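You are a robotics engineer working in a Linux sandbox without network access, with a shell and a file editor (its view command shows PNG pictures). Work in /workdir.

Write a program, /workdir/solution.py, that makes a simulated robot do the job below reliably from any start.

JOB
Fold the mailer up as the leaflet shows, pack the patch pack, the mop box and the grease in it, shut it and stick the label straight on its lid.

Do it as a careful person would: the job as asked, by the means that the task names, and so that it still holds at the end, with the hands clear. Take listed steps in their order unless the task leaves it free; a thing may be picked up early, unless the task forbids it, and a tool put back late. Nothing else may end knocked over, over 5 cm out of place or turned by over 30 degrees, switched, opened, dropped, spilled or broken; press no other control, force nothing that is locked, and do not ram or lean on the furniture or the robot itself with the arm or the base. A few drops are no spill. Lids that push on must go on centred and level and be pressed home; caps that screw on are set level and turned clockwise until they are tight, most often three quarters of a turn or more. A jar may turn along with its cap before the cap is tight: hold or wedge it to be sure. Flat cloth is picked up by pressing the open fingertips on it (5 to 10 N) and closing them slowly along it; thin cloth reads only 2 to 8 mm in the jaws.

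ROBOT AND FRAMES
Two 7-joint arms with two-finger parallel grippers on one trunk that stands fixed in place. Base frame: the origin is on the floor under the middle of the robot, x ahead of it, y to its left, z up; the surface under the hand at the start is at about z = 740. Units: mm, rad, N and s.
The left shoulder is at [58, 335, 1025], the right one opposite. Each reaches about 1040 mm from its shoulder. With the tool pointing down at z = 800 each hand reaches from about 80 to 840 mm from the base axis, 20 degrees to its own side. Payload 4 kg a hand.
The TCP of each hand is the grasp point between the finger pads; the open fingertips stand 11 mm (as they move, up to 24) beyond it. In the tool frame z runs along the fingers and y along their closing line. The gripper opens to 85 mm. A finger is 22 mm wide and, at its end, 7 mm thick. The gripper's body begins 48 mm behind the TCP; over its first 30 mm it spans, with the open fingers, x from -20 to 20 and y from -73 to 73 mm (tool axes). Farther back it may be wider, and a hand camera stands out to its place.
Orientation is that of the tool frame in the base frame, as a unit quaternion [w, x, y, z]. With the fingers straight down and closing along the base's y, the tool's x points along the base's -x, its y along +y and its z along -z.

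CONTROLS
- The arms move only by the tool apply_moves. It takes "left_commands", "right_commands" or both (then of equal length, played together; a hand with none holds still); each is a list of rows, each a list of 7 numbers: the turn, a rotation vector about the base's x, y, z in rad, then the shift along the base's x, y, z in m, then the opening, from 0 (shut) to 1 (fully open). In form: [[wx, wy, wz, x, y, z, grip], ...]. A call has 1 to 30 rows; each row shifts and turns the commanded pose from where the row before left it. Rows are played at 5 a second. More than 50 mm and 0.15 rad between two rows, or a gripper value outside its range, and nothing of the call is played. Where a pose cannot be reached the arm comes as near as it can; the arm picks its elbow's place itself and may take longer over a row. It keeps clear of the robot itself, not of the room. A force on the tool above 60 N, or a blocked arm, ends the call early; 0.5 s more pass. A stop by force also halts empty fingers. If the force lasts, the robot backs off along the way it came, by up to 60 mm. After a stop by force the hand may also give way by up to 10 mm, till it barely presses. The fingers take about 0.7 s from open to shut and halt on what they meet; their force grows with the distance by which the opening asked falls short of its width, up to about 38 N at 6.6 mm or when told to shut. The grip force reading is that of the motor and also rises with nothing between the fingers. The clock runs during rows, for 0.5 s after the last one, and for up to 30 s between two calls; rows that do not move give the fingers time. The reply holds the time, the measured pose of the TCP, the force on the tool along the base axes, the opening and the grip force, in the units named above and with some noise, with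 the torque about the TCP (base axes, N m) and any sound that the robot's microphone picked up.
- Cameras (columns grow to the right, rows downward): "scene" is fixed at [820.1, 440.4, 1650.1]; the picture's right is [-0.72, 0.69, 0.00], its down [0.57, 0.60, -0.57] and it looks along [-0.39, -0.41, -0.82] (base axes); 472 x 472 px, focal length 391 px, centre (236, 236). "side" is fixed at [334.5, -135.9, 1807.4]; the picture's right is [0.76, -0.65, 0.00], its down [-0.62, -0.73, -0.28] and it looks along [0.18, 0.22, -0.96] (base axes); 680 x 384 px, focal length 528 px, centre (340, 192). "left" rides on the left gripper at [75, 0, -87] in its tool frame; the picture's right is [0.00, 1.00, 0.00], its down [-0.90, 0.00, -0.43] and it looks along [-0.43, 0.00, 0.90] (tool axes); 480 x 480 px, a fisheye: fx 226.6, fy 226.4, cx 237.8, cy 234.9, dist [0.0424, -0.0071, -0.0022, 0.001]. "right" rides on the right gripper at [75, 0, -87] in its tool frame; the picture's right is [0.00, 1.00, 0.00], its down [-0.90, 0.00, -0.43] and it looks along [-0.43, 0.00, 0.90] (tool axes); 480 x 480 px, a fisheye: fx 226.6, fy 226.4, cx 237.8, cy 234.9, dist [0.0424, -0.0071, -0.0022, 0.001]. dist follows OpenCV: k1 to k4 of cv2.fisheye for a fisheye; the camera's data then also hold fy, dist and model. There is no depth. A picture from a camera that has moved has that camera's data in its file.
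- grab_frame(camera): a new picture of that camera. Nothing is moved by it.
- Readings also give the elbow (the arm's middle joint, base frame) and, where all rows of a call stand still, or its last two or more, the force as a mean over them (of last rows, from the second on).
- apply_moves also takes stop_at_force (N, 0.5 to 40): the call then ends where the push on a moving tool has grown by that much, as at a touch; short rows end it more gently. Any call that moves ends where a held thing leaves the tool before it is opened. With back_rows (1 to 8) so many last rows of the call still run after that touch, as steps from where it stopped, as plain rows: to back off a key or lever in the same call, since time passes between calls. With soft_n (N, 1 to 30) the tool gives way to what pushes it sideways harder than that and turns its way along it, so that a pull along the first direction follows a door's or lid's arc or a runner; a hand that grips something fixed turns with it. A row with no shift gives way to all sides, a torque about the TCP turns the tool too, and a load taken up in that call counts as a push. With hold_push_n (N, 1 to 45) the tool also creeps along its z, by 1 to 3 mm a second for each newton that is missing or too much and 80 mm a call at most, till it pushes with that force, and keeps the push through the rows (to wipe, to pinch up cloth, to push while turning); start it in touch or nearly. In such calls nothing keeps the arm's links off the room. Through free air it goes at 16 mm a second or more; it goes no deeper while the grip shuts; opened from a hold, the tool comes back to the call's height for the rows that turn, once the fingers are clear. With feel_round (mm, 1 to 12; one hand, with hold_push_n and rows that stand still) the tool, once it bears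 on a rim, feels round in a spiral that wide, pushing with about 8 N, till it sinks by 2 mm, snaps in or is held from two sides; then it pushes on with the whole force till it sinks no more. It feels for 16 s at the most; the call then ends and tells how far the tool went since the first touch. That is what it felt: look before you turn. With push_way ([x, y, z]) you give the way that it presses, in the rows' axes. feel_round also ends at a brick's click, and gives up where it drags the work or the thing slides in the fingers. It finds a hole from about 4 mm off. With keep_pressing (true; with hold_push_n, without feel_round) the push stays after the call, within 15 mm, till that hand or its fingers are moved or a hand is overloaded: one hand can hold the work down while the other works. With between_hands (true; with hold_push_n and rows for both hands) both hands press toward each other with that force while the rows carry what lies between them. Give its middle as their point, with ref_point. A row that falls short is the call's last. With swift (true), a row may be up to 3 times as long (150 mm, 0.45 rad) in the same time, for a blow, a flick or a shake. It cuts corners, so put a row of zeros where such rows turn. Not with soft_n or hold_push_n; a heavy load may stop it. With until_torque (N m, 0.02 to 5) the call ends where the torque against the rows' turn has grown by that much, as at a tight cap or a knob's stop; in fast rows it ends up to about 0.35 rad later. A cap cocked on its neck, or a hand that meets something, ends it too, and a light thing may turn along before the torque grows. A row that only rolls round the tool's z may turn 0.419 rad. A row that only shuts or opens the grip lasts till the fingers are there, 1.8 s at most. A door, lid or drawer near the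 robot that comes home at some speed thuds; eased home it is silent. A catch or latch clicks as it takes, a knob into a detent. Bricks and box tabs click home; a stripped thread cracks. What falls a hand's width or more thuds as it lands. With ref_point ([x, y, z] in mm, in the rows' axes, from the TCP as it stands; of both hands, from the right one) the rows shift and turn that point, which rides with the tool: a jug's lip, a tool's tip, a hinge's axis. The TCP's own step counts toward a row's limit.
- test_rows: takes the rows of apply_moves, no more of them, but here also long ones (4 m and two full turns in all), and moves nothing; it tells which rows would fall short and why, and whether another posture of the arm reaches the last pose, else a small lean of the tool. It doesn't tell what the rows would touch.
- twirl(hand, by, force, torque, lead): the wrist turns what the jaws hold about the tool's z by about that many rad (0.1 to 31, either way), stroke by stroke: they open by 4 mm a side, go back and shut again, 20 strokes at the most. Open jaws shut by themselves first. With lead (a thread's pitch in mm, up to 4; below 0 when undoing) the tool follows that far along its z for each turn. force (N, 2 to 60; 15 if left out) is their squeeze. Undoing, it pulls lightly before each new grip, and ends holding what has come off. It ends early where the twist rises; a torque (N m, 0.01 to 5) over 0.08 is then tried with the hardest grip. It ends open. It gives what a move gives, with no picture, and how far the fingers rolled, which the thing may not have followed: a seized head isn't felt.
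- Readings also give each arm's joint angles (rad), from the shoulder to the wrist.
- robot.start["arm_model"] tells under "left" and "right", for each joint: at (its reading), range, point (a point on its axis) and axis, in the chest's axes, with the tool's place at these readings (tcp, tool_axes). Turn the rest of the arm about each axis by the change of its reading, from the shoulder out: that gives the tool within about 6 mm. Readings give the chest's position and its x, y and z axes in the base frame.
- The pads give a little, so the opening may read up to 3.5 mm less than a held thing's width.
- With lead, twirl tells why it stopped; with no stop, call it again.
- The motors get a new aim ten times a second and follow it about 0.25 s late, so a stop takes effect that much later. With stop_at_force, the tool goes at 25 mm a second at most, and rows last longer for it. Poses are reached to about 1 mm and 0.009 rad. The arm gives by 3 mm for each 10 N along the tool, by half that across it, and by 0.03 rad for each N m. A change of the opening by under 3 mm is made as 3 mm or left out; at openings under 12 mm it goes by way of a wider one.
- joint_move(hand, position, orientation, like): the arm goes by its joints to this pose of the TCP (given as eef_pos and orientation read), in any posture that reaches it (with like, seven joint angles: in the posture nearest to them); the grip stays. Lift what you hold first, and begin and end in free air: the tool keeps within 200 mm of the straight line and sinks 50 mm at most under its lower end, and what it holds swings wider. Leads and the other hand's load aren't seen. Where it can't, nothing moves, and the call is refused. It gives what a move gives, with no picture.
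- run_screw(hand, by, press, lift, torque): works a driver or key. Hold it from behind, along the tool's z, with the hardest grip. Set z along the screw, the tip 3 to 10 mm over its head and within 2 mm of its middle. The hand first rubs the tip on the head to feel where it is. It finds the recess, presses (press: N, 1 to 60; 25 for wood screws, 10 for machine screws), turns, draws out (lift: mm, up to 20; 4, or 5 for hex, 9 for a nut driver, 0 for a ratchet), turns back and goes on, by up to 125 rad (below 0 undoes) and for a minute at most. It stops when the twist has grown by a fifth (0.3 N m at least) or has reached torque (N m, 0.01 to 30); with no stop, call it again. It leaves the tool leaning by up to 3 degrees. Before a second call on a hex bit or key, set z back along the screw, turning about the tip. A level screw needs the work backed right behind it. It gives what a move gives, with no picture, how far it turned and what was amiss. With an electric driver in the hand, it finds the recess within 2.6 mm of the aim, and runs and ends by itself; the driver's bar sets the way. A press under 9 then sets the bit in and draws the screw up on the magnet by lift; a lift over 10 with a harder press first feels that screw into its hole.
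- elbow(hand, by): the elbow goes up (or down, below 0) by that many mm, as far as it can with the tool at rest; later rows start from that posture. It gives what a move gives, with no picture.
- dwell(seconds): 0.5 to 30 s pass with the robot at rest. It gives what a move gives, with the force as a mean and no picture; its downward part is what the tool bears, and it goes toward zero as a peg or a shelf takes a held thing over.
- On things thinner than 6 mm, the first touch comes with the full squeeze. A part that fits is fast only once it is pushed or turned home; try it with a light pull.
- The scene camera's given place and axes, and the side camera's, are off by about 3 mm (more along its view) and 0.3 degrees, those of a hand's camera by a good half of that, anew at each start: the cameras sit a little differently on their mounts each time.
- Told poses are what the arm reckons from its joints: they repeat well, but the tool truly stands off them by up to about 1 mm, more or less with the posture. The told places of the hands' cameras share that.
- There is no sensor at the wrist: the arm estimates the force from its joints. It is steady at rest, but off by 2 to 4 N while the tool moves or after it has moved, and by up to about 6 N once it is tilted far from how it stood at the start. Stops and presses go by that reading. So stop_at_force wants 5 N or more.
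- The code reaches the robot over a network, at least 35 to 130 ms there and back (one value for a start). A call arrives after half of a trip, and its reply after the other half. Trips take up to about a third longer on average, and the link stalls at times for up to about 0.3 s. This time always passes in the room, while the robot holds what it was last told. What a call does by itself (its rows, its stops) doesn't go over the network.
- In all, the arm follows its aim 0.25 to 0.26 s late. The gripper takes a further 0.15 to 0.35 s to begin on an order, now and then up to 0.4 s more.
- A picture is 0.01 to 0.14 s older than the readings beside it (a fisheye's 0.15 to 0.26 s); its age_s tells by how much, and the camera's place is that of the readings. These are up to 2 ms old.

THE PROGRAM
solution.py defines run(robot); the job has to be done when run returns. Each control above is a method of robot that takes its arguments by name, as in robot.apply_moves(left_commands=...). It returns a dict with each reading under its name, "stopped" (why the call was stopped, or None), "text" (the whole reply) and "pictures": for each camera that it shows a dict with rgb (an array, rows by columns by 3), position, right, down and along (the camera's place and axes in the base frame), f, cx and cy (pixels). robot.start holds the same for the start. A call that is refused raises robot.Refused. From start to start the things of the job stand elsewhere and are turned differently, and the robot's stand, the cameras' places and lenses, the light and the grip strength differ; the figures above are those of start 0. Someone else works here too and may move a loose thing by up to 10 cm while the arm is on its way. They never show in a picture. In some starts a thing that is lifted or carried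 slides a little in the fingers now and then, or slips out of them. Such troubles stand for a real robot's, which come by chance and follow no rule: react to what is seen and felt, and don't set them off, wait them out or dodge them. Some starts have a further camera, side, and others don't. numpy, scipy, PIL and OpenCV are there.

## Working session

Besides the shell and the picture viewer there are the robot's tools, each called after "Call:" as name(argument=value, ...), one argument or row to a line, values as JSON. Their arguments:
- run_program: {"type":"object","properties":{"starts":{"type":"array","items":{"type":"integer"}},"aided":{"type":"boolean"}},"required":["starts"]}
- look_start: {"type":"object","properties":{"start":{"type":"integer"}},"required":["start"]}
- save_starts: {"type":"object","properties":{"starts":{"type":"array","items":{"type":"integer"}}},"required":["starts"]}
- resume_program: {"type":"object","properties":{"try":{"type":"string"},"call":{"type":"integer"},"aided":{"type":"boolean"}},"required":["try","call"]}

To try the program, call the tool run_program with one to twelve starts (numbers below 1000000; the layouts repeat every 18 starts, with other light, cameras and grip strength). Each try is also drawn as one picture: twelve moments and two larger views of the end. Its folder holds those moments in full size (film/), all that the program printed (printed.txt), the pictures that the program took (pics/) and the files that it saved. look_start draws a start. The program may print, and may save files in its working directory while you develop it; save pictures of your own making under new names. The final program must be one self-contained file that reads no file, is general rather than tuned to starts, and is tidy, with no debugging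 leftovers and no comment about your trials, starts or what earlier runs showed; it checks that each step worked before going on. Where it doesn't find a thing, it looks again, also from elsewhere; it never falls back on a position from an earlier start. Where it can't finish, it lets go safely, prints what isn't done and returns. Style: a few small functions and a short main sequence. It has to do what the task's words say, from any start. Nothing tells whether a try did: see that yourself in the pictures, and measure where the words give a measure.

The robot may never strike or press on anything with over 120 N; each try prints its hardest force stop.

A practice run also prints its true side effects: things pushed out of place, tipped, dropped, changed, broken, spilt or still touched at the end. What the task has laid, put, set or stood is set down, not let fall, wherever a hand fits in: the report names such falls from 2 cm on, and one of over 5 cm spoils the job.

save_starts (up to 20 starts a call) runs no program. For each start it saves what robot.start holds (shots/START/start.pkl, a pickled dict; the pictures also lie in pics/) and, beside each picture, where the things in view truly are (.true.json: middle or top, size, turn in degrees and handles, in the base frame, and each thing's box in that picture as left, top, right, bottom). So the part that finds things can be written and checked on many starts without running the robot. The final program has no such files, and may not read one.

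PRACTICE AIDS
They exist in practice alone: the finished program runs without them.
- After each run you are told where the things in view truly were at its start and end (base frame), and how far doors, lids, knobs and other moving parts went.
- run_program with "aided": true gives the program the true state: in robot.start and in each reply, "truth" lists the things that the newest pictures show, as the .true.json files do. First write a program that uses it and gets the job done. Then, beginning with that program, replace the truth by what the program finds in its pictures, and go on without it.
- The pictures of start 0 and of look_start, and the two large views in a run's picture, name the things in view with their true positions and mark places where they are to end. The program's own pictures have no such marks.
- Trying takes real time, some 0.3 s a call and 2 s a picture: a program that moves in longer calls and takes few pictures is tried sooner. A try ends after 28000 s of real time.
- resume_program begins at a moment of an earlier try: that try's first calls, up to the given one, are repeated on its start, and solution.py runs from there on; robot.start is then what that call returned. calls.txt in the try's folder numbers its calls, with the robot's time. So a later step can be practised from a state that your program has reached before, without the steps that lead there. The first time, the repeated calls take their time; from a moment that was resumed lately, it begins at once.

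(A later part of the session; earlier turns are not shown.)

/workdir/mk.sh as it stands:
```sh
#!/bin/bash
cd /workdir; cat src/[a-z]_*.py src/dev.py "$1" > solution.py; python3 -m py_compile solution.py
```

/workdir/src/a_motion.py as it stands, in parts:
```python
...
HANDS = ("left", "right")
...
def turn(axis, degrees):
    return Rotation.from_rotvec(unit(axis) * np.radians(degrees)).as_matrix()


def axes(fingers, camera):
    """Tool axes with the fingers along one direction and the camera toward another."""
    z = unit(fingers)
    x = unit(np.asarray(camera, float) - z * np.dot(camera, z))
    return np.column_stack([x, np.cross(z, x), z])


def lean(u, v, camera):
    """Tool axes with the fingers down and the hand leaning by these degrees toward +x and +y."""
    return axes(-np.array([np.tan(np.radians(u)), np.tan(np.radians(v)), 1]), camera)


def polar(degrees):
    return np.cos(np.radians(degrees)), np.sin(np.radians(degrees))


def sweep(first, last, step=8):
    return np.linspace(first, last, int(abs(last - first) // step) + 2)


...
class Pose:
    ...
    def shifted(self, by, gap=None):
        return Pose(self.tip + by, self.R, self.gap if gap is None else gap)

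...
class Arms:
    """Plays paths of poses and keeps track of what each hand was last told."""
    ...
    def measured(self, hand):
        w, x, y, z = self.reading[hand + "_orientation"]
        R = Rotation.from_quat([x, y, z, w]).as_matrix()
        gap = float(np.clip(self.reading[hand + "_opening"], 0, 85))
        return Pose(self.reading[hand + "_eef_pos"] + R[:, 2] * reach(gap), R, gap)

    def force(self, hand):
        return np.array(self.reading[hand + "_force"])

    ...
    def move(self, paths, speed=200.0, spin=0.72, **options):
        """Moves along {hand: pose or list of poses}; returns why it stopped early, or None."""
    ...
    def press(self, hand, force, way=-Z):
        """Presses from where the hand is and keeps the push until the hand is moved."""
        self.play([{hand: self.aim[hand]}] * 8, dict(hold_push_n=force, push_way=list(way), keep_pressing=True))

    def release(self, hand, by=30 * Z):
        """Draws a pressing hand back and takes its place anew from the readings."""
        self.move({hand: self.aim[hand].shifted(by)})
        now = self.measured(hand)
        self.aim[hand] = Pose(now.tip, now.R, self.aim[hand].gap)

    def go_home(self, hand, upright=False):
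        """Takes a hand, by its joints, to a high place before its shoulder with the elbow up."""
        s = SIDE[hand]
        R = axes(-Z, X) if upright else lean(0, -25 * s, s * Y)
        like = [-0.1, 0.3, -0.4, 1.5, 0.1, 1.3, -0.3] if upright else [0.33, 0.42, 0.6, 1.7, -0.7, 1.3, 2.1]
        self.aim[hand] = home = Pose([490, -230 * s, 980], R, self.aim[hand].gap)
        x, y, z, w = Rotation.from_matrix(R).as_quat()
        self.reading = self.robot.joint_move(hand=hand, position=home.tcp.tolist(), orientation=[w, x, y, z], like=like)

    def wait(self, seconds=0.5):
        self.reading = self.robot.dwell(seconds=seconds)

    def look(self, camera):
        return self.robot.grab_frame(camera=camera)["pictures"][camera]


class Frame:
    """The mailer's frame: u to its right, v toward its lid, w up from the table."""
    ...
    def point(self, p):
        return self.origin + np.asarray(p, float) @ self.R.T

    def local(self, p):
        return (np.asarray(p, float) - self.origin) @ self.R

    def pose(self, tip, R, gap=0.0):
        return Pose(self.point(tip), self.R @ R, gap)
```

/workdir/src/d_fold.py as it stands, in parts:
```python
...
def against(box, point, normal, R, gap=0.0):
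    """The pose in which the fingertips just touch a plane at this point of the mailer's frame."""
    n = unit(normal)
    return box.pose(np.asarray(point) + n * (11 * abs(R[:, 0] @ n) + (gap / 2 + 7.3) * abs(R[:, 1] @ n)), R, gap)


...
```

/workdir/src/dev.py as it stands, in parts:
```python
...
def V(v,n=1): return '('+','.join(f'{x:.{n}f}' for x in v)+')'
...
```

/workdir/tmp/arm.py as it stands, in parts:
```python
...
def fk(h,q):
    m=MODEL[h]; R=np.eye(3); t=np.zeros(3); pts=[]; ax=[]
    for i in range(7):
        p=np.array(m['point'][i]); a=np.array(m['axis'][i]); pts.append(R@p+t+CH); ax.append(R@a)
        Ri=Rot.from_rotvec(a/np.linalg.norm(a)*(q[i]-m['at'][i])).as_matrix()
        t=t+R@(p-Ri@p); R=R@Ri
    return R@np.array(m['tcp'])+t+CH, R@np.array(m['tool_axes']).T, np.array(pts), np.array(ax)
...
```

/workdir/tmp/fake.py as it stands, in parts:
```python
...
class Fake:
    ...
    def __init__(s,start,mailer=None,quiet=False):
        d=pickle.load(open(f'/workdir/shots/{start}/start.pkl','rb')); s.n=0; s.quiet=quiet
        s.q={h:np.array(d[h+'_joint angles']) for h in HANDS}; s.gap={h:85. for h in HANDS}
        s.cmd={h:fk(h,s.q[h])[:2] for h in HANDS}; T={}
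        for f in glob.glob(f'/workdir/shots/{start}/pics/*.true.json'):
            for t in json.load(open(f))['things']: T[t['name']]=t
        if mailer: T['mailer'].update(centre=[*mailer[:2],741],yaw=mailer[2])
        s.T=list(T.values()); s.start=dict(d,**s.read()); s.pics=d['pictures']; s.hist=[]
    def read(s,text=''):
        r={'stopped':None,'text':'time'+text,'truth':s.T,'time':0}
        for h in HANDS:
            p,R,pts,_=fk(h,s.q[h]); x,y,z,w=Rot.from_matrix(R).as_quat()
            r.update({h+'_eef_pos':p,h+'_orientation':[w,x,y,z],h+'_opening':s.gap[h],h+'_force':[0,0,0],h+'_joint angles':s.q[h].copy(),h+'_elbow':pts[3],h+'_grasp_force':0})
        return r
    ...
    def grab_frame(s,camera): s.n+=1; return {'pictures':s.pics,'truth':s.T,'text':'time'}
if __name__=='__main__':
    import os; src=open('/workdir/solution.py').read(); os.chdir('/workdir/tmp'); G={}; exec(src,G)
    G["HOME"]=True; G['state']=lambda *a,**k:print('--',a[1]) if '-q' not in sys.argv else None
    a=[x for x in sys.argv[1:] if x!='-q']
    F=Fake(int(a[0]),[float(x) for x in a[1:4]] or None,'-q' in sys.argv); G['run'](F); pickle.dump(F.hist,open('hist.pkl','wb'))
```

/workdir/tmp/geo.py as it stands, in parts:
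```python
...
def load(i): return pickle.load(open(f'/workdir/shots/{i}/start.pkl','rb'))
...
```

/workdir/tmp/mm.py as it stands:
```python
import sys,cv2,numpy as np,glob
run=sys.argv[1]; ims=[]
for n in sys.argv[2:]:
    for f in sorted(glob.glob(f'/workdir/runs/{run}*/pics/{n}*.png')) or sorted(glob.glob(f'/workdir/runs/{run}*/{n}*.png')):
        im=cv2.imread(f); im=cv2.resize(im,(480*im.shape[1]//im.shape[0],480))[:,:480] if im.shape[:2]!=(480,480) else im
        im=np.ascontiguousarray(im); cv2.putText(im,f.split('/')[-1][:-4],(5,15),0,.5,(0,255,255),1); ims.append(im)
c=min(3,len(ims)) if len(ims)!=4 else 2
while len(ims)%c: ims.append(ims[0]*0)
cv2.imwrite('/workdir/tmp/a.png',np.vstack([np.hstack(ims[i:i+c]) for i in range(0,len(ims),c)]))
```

View /workdir/tmp/a.png

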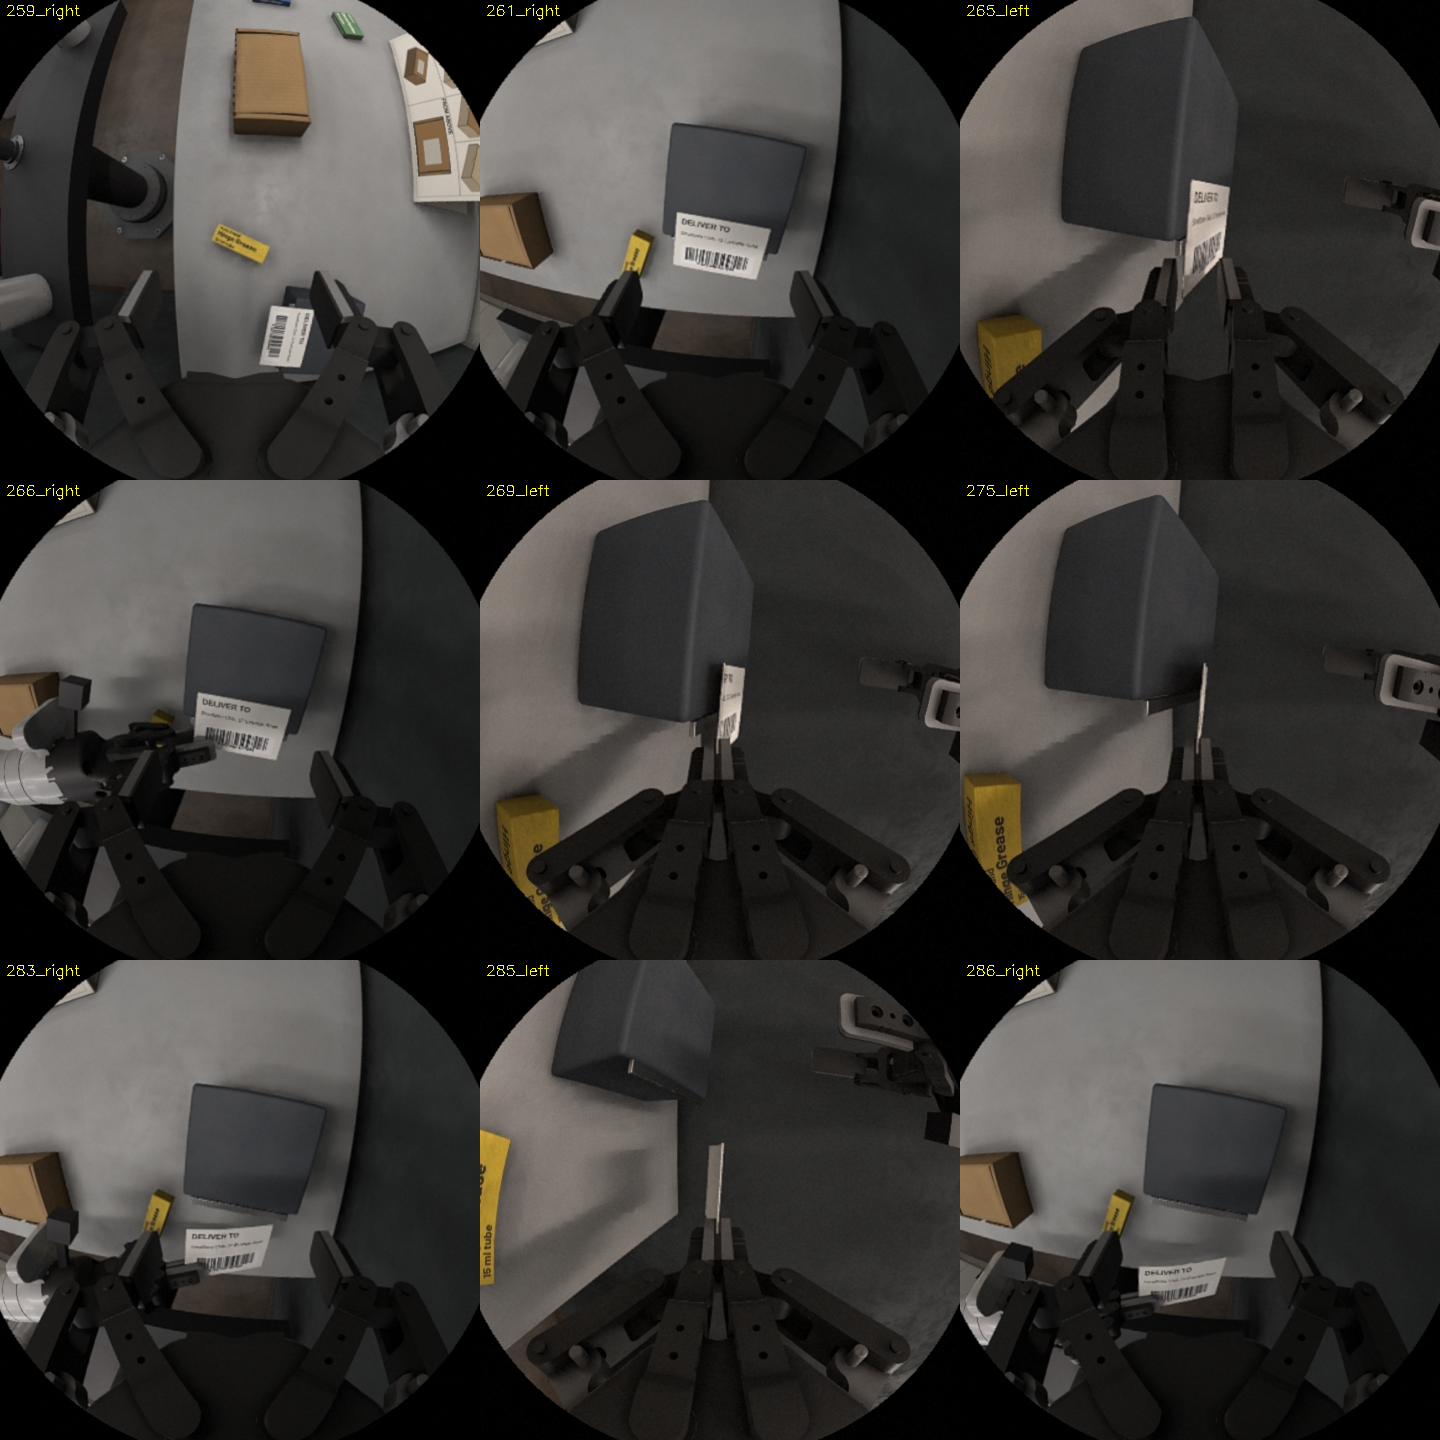

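```bash
cd /workdir && cat > src/g_label.py <<'E'


# ---------------------------------------------------------------- the label

def label_grip(place, gap, pitch, u=0.0, w=0.0):
    """The pose of the left hand round the near left corner of a label that lies in this frame."""
    return place.pose([u - 24, -20, w], turn(Y, pitch) @ turn(Z, 15) @ axes(X, Y), gap)


def dab(arms, place, u, gap=30):
    """Presses the label onto the lid with the two tips of the right hand."""
    R = lean(12, 0, -X)
    arms.move({"right": [against(place, [u, 0, height], Z, R, gap) for height in (14, 4)]}, speed=100)
    arms.press("right", 10)
    arms.release("right", 14 * Z)


def lay_label(arms, place):
    """Sets the label's free end on the lid and lowers the rest after it."""
    def lower(slope):
        cos, sin = polar(slope)
        return label_grip(place, 0, 36, 69 * (1 - cos), 69 * sin)

    arms.move({"left": [lower(42).shifted(40 * Z), lower(42).shifted(6 * Z)]})
    note('over lid', 'right')  #D
    arms.move({"left": [lower(slope) for slope in sweep(42, 30)]}, speed=25)
    note('touched', 'right')  #D
    arms.move({"left": [lower(slope) for slope in sweep(30, 11)]}, speed=25)
    note('lowered', 'right left')  #D
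E
cat > tmp/l2.py <<'E'
def main(S):
    global note
    S.n=240; A=Arms(S); A.aim['left'].gap=0
    W=Frame(544,64,740,-91)
    def note(tag,cam):
        for c in cam.split(): S.grab_frame(camera=c)
        t=S.truth['label']; p=A.measured('left'); m=S.truth['mailer']
        print(f'[{S.n}]',tag,V(W.local(t['centre'])),t['size'],t['yaw'],t['tilt'],t['foot_top_z'],'tip',V(W.local(p.tip)),'f',V(A.force('left')),A.reading['left_opening'],'box',m['centre'],m['yaw'],'lid',S.truth.get('mailer lid',{}).get('now'))
    L=Frame(*W.point([27,0,58.6]),W.yaw)
    A.move({'left':A.aim['left'].shifted(40*Z)})
    A.move({'left':label_grip(L,0,36,20,100)})
    A.move({'right':[L.pose([200,0,130],lean(12,0,Y),30),L.pose([110,0,70],lean(12,0,-X),30)]})
    lay_label(A,L)
    A.move({'right':L.pose([50,0,25],lean(12,0,-X),30)})
    R=lean(12,0,-X)
    A.move({'right':[against(L,[30,0,h],Z,R,30) for h in(14,4)]},speed=100); A.press('right',10)
    note('pressed','right left')
    A.move({'left':[A.aim['left'].shifted(0,8)]*4}); A.wait()
    note('opened','right left')
    for i in range(3):
        A.move({'left':A.aim['left'].shifted(L.R@[-12,0,2])},speed=25)
        note(f'back {i}','right left')
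    A.move({'left':A.aim['left'].shifted(L.R@[-60,0,20])})
    A.release('right',14*Z)
    note('free','right left')
    for u in (8,-14,-34): dab(A,L,u)
    A.move({'right':L.pose([110,0,70],lean(12,0,-X),30)})
    note('done','right left')
E
./mk.sh tmp/l2.py; python3 - <<'E'
import re
s=open('/workdir/tmp/fake.py').read()
if 'RES' not in s:
    s=s.replace("s.T=list(T.values());","""import os
        if os.environ.get('RES'):
            run,n=os.environ['RES'].split('@'); r=[x[2] for x in pickle.load(open(glob.glob(f'/workdir/runs/{run}*/log.pkl')[0],'rb')) if x[0]<=int(n)][-1]
            s.q={h:np.array(r[h+'_joint angles']) for h in HANDS}; s.gap={h:r[h+'_opening'] for h in HANDS}; s.cmd={h:fk(h,s.q[h])[:2] for h in HANDS}
        s.T=list(T.values());""")
    open('/workdir/tmp/fake.py','w').write(s)
E
RES=033@240 python3 tmp/fake.py 7 | grep '<'
```

```text
  <1> l [ 0.8  0.9  0.1  1.7 -2.1  0.9  1. ] sw-4
  <2> l [ 0.4  0.6  0.4  2.1 -1.6  1.1  1.2] sw-13
  <3> r [ 0.7  0.7  0.5  1.5 -0.6  1.   1.6] sw-19
  <4> l [ 0.3  0.8  0.4  2.1 -1.7  1.1  1.3] sw-14
  <6> l [ 0.3  0.8  0.4  2.1 -1.8  1.2  1.4] sw-14
  <8> l [ 0.3  0.9  0.4  2.1 -1.8  1.2  1.4] sw-15
  <11> r [ 0.8  0.8  0.5  1.5 -0.7  1.   1.5] sw-19
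  <12> r [ 0.8  0.8  0.5  1.4 -0.7  1.   1.5] sw-20 hands=22.45
  <13> r [ 0.8  0.8  0.5  1.4 -0.7  1.   1.5] sw-20 hands=22.45
  <16> l [ 0.3  0.9  0.4  2.1 -1.8  1.2  1.4] sw-15 hands=21.88
  <20> l [ 0.3  0.9  0.4  2.1 -1.7  1.2  1.4] sw-15 hands=23.77
  <23> l [ 0.2  0.9  0.4  2.1 -1.7  1.2  1.4] sw-16
  <26> l [ 0.2  0.9  0.4  2.1 -1.7  1.2  1.4] sw-16
  <29> l [ 0.1  0.8  0.5  2.1 -1.5  1.3  1.4] sw-18
  <30> r [ 0.8  0.8  0.5  1.4 -0.7  1.   1.5] sw-20
  <33> r [ 0.8  0.9  0.5  1.4 -0.7  1.   1.5] sw-20
  <34> r [ 0.8  0.9  0.5  1.4 -0.7  1.   1.5] sw-20
  <35> r [ 0.8  0.8  0.5  1.4 -0.7  1.   1.4] sw-20
  <36> r [ 0.8  0.9  0.5  1.3 -0.7  1.   1.4] sw-21
  <37> r [ 0.8  0.9  0.5  1.3 -0.7  1.   1.4] sw-21
  <38> r [ 0.8  0.9  0.5  1.3 -0.7  1.   1.4] sw-21
  <39> r [ 0.8  0.9  0.5  1.3 -0.7  1.   1.4] sw-21
  <40> r [ 0.8  0.9  0.5  1.3 -0.7  1.   1.4] sw-21
  <41> r [ 0.9  0.9  0.5  1.3 -0.7  1.   1.4] sw-22
  <42> r [ 0.7  0.7  0.5  1.5 -0.6  1.   1.6] sw-19
```

Call:
resume_program(
  try="033_start7",
  call=240,
  aided=true,
)

```text
start 7: the program crashed; ended at 479 s after 5 calls; force stops 0; side effects: order label is still touched; picture: runs/034_start7/film.png
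truly, at the start (base frame, mm): mailer middle [494.0, 89.0, 741.0], turned -95.0 degrees; patch pack middle [748.0, 287.0, 749.0], turned -80.0 degrees; mailer inside top [498.0, 88.0, 743.0], turned -95.0 degrees; mop box middle [573.0, 363.0, 748.0], turned -7.0 degrees; grease middle [495.0, -216.0, 750.0], turned -25.0 degrees; label middle [557.0, -344.0, 816.0], turned -99.0 degrees; mailer left inner wall middle [509.0, 280.0, 741.0], turned to 0.0 degrees (shut 90.0, open 0.0); mailer left wall top middle [507.0, 248.0, 741.0], turned to 0.0 degrees (shut 90.0, open 0.0); mailer left outer wall middle [504.0, 216.0, 741.0], turned to -0.0 degrees (shut 90.0, open 0.0); mailer left front ear middle [420.0, 215.0, 741.0], turned to -0.0 degrees (shut 90.0, open 0.0); mailer right inner wall middle [478.0, -102.0, 741.0], turned to 0.0 degrees (shut 90.0, open 0.0); label feeder middle [610.0, -353.0, 777.0], turned -99.0 degrees; mailer right wall top middle [481.0, -71.0, 741.0], turned to 0.0 degrees (shut 90.0, open 0.0); mailer left back ear middle [587.0, 201.0, 741.0], turned to 0.0 degrees (shut 90.0, open 0.0); mailer right outer wall middle [484.0, -38.0, 741.0], turned to -0.0 degrees (shut 90.0, open 0.0); mailer right back ear middle [568.0, -37.0, 741.0], turned to 0.0 degrees (shut 90.0, open 0.0)
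truly, at the end (base frame, mm): patch pack middle [748.0, 287.0, 749.0], turned -80.0 degrees; mop box middle [573.0, 363.0, 748.0], turned -7.0 degrees; grease middle [495.0, -216.0, 750.0], turned -25.0 degrees; label middle [543.0, 23.0, 835.0], turned -90.0 degrees; mailer lid middle [544.0, 64.0, 797.0], turned to 91.1 degrees (shut 90.0, open 0.0); mailer front wall middle [487.0, 65.0, 770.0], turned to 89.1 degrees (shut 90.0, open 0.0); mailer tuck flap middle [490.0, 65.0, 769.0], turned to 88.5 degrees (shut 90.0, open 0.0); mailer right wall top middle [543.0, -31.0, 799.0], turned to 92.5 degrees (shut 90.0, open 0.0); mailer left wall top middle [546.0, 160.0, 799.0], turned to 92.4 degrees (shut 90.0, open 0.0); mailer right lid wing middle [543.0, -22.0, 776.0], turned to 90.6 degrees (shut 90.0, open 0.0); mailer back wall middle [600.0, 63.0, 771.0], turned to 91.3 degrees (shut 90.0, open 0.0); mailer right outer wall middle [542.0, -34.0, 771.0], turned to 89.5 degrees (shut 90.0, open 0.0); mailer left lid wing middle [546.0, 151.0, 776.0], turned to 92.2 degrees (shut 90.0, open 0.0); mailer right inner wall middle [543.0, -27.0, 771.0], turned to 86.8 degrees (shut 90.0, open 0.0); mailer left inner wall middle [546.0, 156.0, 771.0], turned to 86.8 degrees (shut 90.0, open 0.0); mailer left outer wall middle [546.0, 163.0, 771.0], turned to 89.5 degrees (shut 90.0, open 0.0)
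truly, parts that move: mailer left inner wall turns from 90 (shut) to 0 (open) degrees: 0 at the start, 0 to 86.8 on the way, 86.8 at the end; mailer left wall top turns from 90 (shut) to 0 (open) degrees: 0 at the start, 0 to 92.4 on the way, 92.4 at the end; mailer left outer wall turns from 90 (shut) to 0 (open) degrees: -0 at the start, -0 to 89.5 on the way, 89.5 at the end; mailer left front ear turns from 90 (shut) to 0 (open) degrees: -0 at the start, -0 to -0 on the way, -0 at the end; mailer right inner wall turns from 90 (shut) to 0 (open) degrees: 0 at the start, 0 to 86.8 on the way, 86.8 at the end; mailer right wall top turns from 90 (shut) to 0 (open) degrees: 0 at the start, 0 to 92.5 on the way, 92.5 at the end; mailer left back ear turns from 90 (shut) to 0 (open) degrees: 0 at the start, 0 to 0 on the way, 0 at the end; mailer right outer wall turns from 90 (shut) to 0 (open) degrees: -0 at the start, -0 to 89.5 on the way, 89.5 at the end
Traceback (most recent call last):
  File "solution.py", line 561, in run
    try: main(S)
         ~~~~^^^
  File "solution.py", line 575, in main
    lay_label(A,L)
    ~~~~~~~~~^^^^^
  File "solution.py", line 517, in lay_label
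    note('over lid', 'right')  #D
    ~~~~^^^^^^^^^^^^^^^^^^^^^
  File "solution.py", line 569, in note
    t=S.truth['label']; p=A.measured('left'); m=S.truth['mailer']
                                                ~~~~~~~^^^^^^^^^^
KeyError: 'mailer'
```

```bash
cd /workdir && sed -i "s/m=S.truth\['mailer'\]/m=S.truth.get('mailer lid')/; s/,m\['yaw'\],'lid'/,m['axis'],'lid'/" tmp/l2.py && ./mk.sh tmp/l2.py
```

```text
(no output)
```

Call:
resume_program(
  try="033_start7",
  call=240,
  aided=true,
)

```text
start 7: the program ran to its end; ended at 512 s after 44 calls; force stops 0; side effects: none; picture: runs/035_start7/film.png
truly, at the start (base frame, mm): mailer middle [494.0, 89.0, 741.0], turned -95.0 degrees; patch pack middle [748.0, 287.0, 749.0], turned -80.0 degrees; mailer inside top [498.0, 88.0, 743.0], turned -95.0 degrees; mop box middle [573.0, 363.0, 748.0], turned -7.0 degrees; grease middle [495.0, -216.0, 750.0], turned -25.0 degrees; label middle [557.0, -344.0, 816.0], turned -99.0 degrees; mailer left inner wall middle [509.0, 280.0, 741.0], turned to 0.0 degrees (shut 90.0, open 0.0); mailer left wall top middle [507.0, 248.0, 741.0], turned to 0.0 degrees (shut 90.0, open 0.0); mailer left outer wall middle [504.0, 216.0, 741.0], turned to -0.0 degrees (shut 90.0, open 0.0); mailer left front ear middle [420.0, 215.0, 741.0], turned to -0.0 degrees (shut 90.0, open 0.0); mailer right inner wall middle [478.0, -102.0, 741.0], turned to 0.0 degrees (shut 90.0, open 0.0); label feeder middle [610.0, -353.0, 777.0], turned -99.0 degrees; mailer right wall top middle [481.0, -71.0, 741.0], turned to 0.0 degrees (shut 90.0, open 0.0); mailer left back ear middle [587.0, 201.0, 741.0], turned to 0.0 degrees (shut 90.0, open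 0.0); mailer right outer wall middle [484.0, -38.0, 741.0], turned to -0.0 degrees (shut 90.0, open 0.0); mailer right back ear middle [568.0, -37.0, 741.0], turned to 0.0 degrees (shut 90.0, open 0.0)
truly, at the end (base frame, mm): patch pack middle [748.0, 287.0, 749.0], turned -80.0 degrees; mop box middle [573.0, 363.0, 748.0], turned -7.0 degrees; grease middle [495.0, -216.0, 750.0], turned -25.0 degrees; label middle [544.0, 36.0, 799.0], turned -92.0 degrees; mailer left wall top middle [545.0, 160.0, 799.0], turned to 92.4 degrees (shut 90.0, open 0.0); mailer left lid wing middle [546.0, 151.0, 776.0], turned to 92.1 degrees (shut 90.0, open 0.0); mailer left outer wall middle [545.0, 164.0, 771.0], turned to 89.5 degrees (shut 90.0, open 0.0); mailer left inner wall middle [545.0, 156.0, 771.0], turned to 86.9 degrees (shut 90.0, open 0.0); mailer right wall top middle [542.0, -30.0, 799.0], turned to 92.4 degrees (shut 90.0, open 0.0); mailer lid middle [544.0, 65.0, 797.0], turned to 91.2 degrees (shut 90.0, open 0.0); mailer right lid wing middle [543.0, -22.0, 776.0], turned to 90.6 degrees (shut 90.0, open 0.0); mailer right outer wall middle [542.0, -33.0, 771.0], turned to 89.5 degrees (shut 90.0, open 0.0); mailer right inner wall middle [542.0, -26.0, 771.0], turned to 86.9 degrees (shut 90.0, open 0.0); mailer tuck flap middle [490.0, 66.0, 769.0], turned to 88.4 degrees (shut 90.0, open 0.0); mailer front wall middle [487.0, 66.0, 770.0], turned to 89.2 degrees (shut 90.0, open 0.0); mailer back wall middle [600.0, 64.0, 771.0], turned to 91.2 degrees (shut 90.0, open 0.0)
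truly, parts that move: mailer left inner wall turns from 90 (shut) to 0 (open) degrees: 0 at the start, 0 to 86.9 on the way, 86.9 at the end; mailer left wall top turns from 90 (shut) to 0 (open) degrees: 0 at the start, 0 to 92.4 on the way, 92.4 at the end; mailer left outer wall turns from 90 (shut) to 0 (open) degrees: -0 at the start, -0 to 89.5 on the way, 89.5 at the end; mailer left front ear turns from 90 (shut) to 0 (open) degrees: -0 at the start, -0 to -0 on the way, -0 at the end; mailer right inner wall turns from 90 (shut) to 0 (open) degrees: 0 at the start, 0 to 86.9 on the way, 86.9 at the end; mailer right wall top turns from 90 (shut) to 0 (open) degrees: 0 at the start, 0 to 92.5 on the way, 92.4 at the end; mailer left back ear turns from 90 (shut) to 0 (open) degrees: 0 at the start, 0 to 89.5 on the way, 89.5 at the end; mailer right outer wall turns from 90 (shut) to 0 (open) degrees: -0 at the start, -0 to 89.5 on the way, 89.5 at the end
[245] over lid (41.0,0.7,95.0) [90.0, 60.0, 0.0] -90.0 41 [804.0, 865.0] tip (21.1,-19.9,110.6) f (-2.1,-0.2,-2.5) 0.3 box [544.0, 64.0, 797.0] [-0.02, -1.0, 0.0] lid 91.1
[247] touched (36.0,0.6,82.0) [90.0, 60.0, 0.0] -90.0 31 [798.0, 847.0] tip (12.9,-19.8,92.9) f (-1.3,-0.4,-0.6) 0.3 box [544.0, 64.0, 797.0] [-0.02, -1.0, 0.0] lid 91.1
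[250] lowered (31.0,0.5,71.0) [90.0, 60.0, 0.0] -91.0 12 [798.0, 825.0] tip (5.0,-20.5,72.0) f (-1.9,-0.4,0.2) 0.3 box [544.0, 65.0, 797.0] [-0.02, -1.0, 0.0] lid 91.0
[255] pressed (31.0,-0.5,72.0) [90.0, 60.0, 0.0] -91.0 16 [797.0, 826.0] tip (5.3,-20.7,72.3) f (-2.2,-0.7,0.2) 0.3 box [544.0, 65.0, 797.0] [-0.02, -1.0, 0.0] lid 91.2
[259] opened (30.0,0.5,70.0) [90.0, 60.0, 0.0] -91.0 16 [797.0, 822.0] tip (5.5,-20.7,72.2) f (-1.4,-0.4,0.1) 8.1 box [544.0, 65.0, 797.0] [-0.02, -1.0, 0.0] lid 91.2
[262] back 0 (29.0,0.5,67.0) [90.0, 60.0, 0.0] -91.0 13 [797.0, 817.0] tip (-6.7,-20.2,73.7) f (-2.5,-1.2,-2.2) 8.1 box [544.0, 65.0, 797.0] [-0.02, -1.0, 0.0] lid 91.2
[265] back 1 (28.0,0.5,59.0) [90.0, 60.0, 0.0] -92.0 2 [797.0, 800.0] tip (-18.9,-20.5,76.1) f (-2.2,-0.6,-1.1) 8.1 box [544.0, 65.0, 797.0] [-0.02, -1.0, 0.0] lid 91.2
[268] back 2 (28.0,0.5,59.0) [90.0, 60.0, 0.0] -92.0 2 [797.0, 800.0] tip (-31.2,-20.0,78.4) f (-2.5,0.0,-0.6) 8.1 box [544.0, 65.0, 797.0] [-0.02, -1.0, 0.0] lid 91.2
[272] free (28.0,0.5,59.0) [90.0, 60.0, 0.0] -92.0 2 [797.0, 800.0] tip (-90.7,-20.2,97.8) f (-1.6,-0.5,-1.4) 8.1 box [544.0, 65.0, 797.0] [-0.02, -1.0, 0.0] lid 91.2
[284] done (28.0,0.5,59.0) [90.0, 60.0, 0.0] -92.0 2 [797.0, 800.0] tip (-90.8,-20.2,97.7) f (-1.4,-0.2,-0.9) 8.1 box [544.0, 65.0, 797.0] [-0.02, -1.0, 0.0] lid 91.2
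```

```bash
cd /workdir && python3 - <<'E'
import glob,subprocess
f=sorted(glob.glob('/workdir/runs/035_start7/pics/*.png')); n=[x.split('/')[-1][:-4] for x in f]
print(n)
subprocess.run(['python3','tmp/mm.py','035',n[0],n[3],n[5],n[7],n[-3],n[-2]])
E
```

```text
['288_right', '293_right', '295_right', '297_right', '298_left', '302_right', '303_left', '306_right', '307_left', '309_right', '310_left', '312_right', '313_left', '316_right', '317_left', '320_right', '321_left', '332_right', '333_left']
```

View /workdir/tmp/a.png

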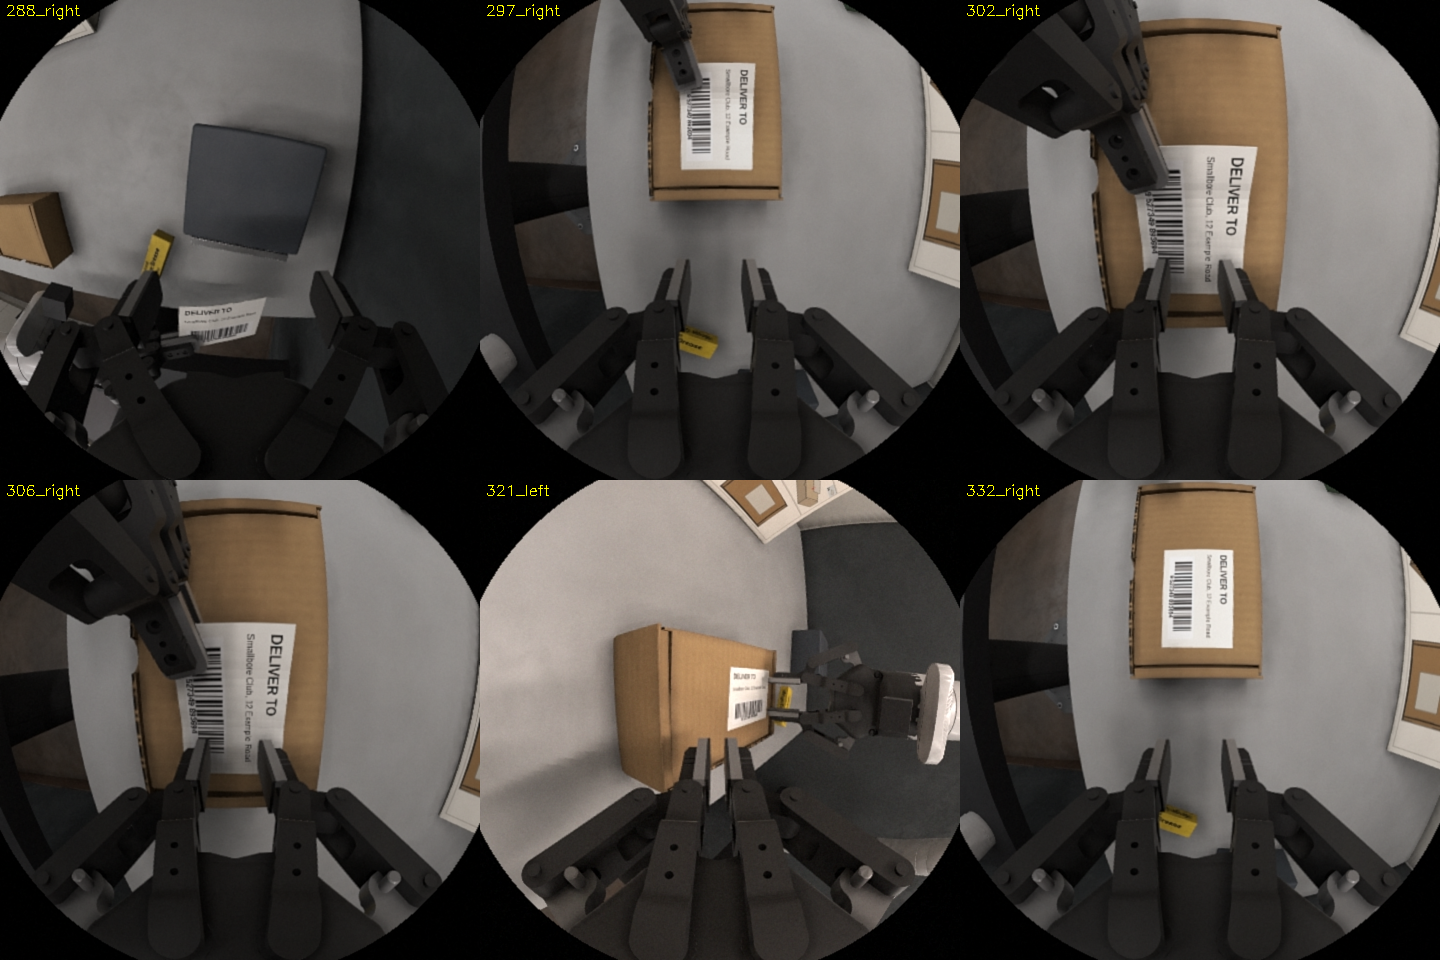

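View /workdir/tmp/o1.png

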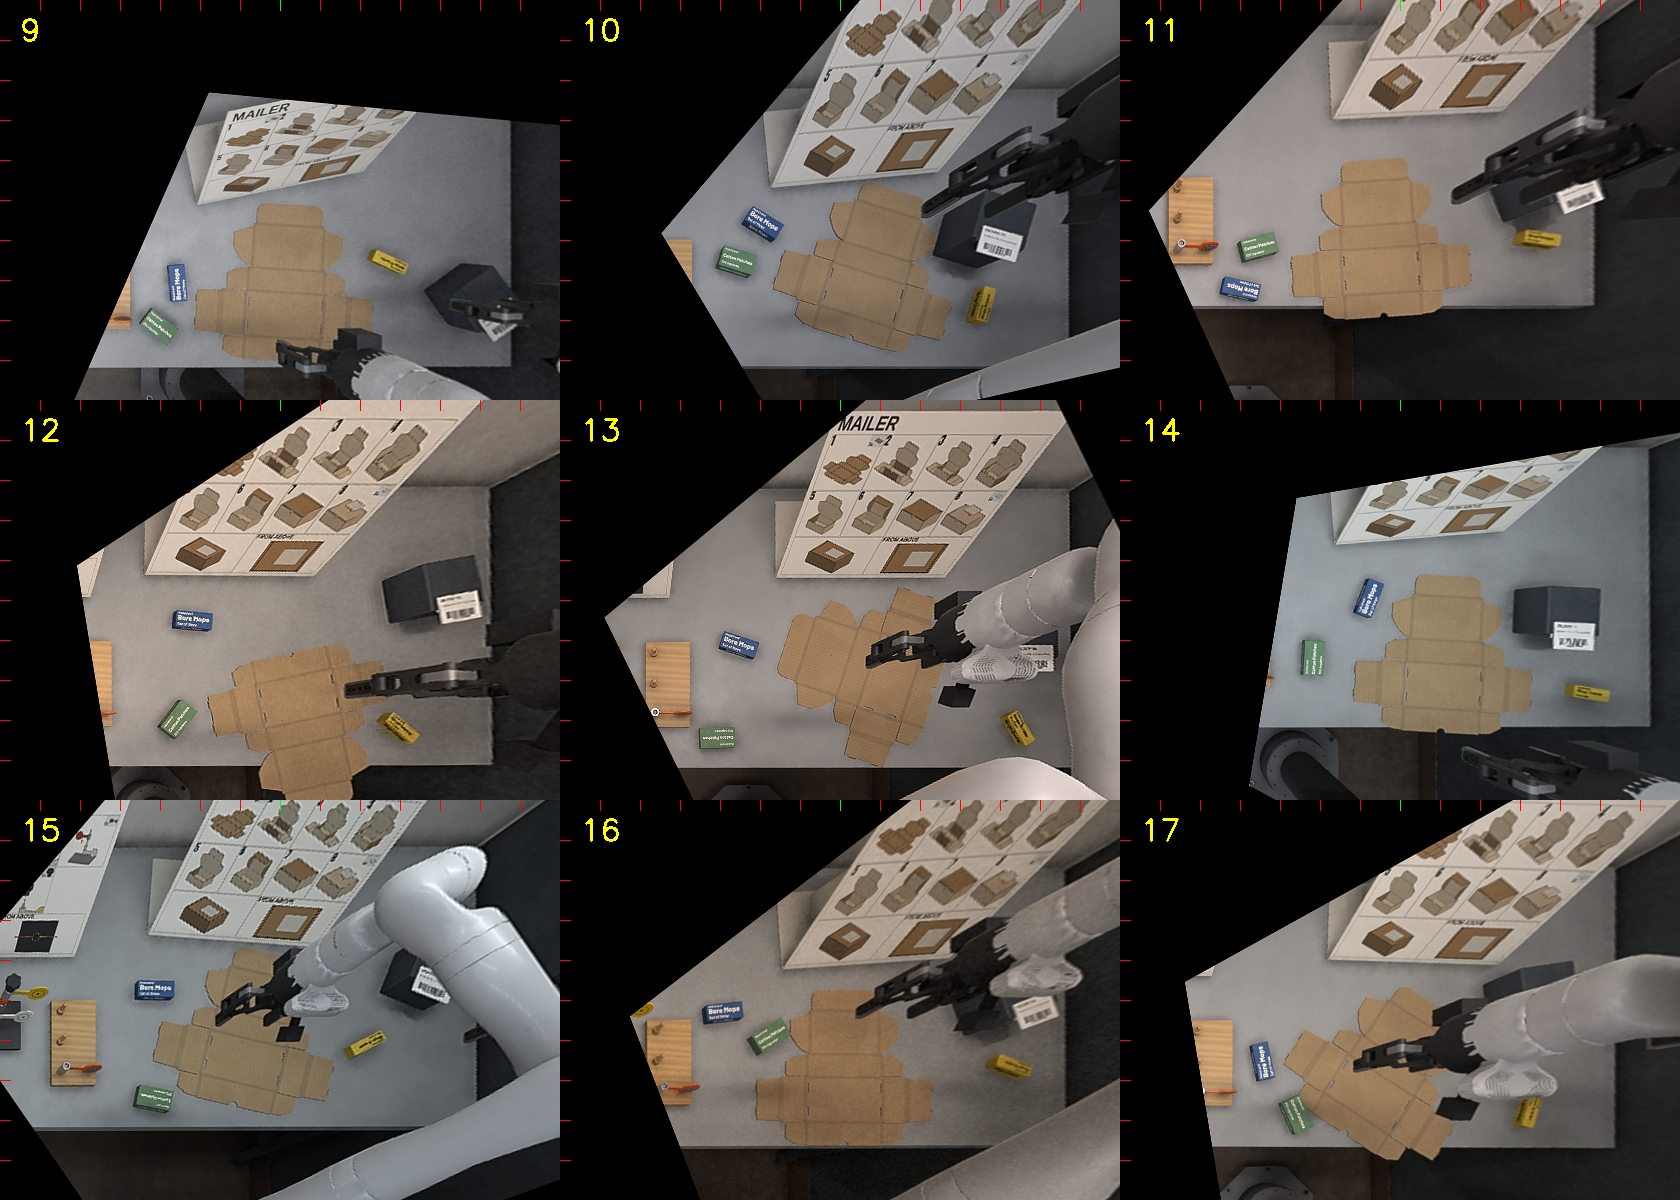

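```bash
cd /workdir && cat > tmp/lay.py <<'E'
import json,glob,numpy as np
def truth(i):
    T={}
    for f in glob.glob(f'/workdir/shots/{i%18}/pics/*.true.json'):
        for t in json.load(open(f))['things']: T[t['name']]=t
    return T
if __name__=='__main__':
  for i in range(18):
    T=truth(i)
    print(i,T['mailer']['centre'],T['mailer']['yaw'],*[f"{n[:3]}({T[n]['centre'][0]:.0f},{T[n]['centre'][1]:.0f},{T[n]['yaw']:.0f})" for n in('patch pack','mop box','grease','label','pitted paddle') if n in T])
E
python3 tmp/lay.py
```

```text
0 [537.0, 48.0, 741.0] -53.0 pat(417,320,112) mop(633,349,144) gre(414,-311,-138) lab(647,-322,-62)
1 [436.0, -46.0, 741.0] -106.0 pat(397,239,-7) mop(505,311,-136) gre(664,-246,-162) lab(569,-370,-105)
2 [513.0, 11.0, 741.0] -86.0 pat(447,342,-74) mop(643,298,56) gre(442,-358,132) lab(603,-298,-112)
3 [700.0, 21.0, 741.0] 108.0 pat(473,372,90) mop(494,198,158) gre(508,-207,6) lab(618,-292,-97) pit(515,525,-90)
4 [433.0, 39.0, 741.0] -113.0 pat(564,335,-40) mop(450,368,4) gre(465,-180,-40) lab(463,-292,-123)
5 [472.0, 7.0, 741.0] -90.0 pat(482,299,-138) mop(617,242,76) gre(625,-383,-116) lab(710,-419,-76)
6 [508.0, 17.0, 741.0] 73.0 pat(397,326,-86) mop(546,376,170) gre(369,-291,-125) lab(479,-291,-91)
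7 [494.0, 89.0, 741.0] -95.0 pat(748,287,-80) mop(573,363,-7) gre(495,-216,-25) lab(557,-344,-99)
8 [438.0, -82.0, 741.0] -77.0 pat(589,193,-118) mop(450,253,36) gre(409,-413,108) lab(515,-357,-72)
9 [416.0, -9.0, 741.0] -94.0 pat(390,305,-128) mop(498,259,5) gre(549,-260,65) lab(421,-470,-54)
10 [463.0, -57.0, 741.0] -107.0 pat(542,264,-107) mop(635,199,-121) gre(433,-342,-15) lab(543,-288,-106)
11 [521.0, 54.0, 741.0] -86.0 pat(576,365,-75) mop(473,408,77) gre(593,-319,-99) lab(659,-306,-69)
12 [453.0, -43.0, 741.0] 102.0 pat(402,263,-38) mop(645,224,-95) gre(378,-279,-131) lab(647,-331,-80)
13 [510.0, -127.0, 741.0] -18.0 pat(358,309,92) mop(587,254,-108) gre(381,-433,-149) lab(533,-400,-90)
14 [487.0, -108.0, 741.0] -93.0 pat(559,220,-3) mop(706,81,-21) gre(472,-456,-100) lab(614,-341,-93)
15 [548.0, 103.0, 741.0] -103.0 pat(451,332,78) mop(721,328,-91) gre(584,-190,117) lab(692,-289,-112) pit(515,525,-90)
16 [449.0, -16.0, 741.0] -90.0 pat(604,179,-58) mop(664,294,-84) gre(527,-419,70) lab(626,-377,-70)
17 [465.0, 83.0, 741.0] -123.0 pat(414,268,-156) mop(545,352,12) gre(427,-299,163) lab(638,-273,-81) pit(465,475,-90)
```

```bash
cd /workdir && sed -i 's/self.aim\[hand\] = home = Pose(\[490, -230 \* s, 980\], R, self.aim\[hand\].gap)/self.aim[hand] = home = Pose([500, -230 * s, 1040 if upright else 980], R, self.aim[hand].gap)/' src/a_motion.py && cat > tmp/s1.py <<'E'
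def main(S):
    A=Arms(S)
    for up in (True,False):
        for h in HANDS: A.go_home(h,up)
        A.wait()
        for h in HANDS: A.look(h)
        if up: print([np.round(A.reading[h+'_joint angles'],2).tolist() for h in HANDS], A.reading['time'])
E
./mk.sh tmp/s1.py
```

```text
(no output)
```

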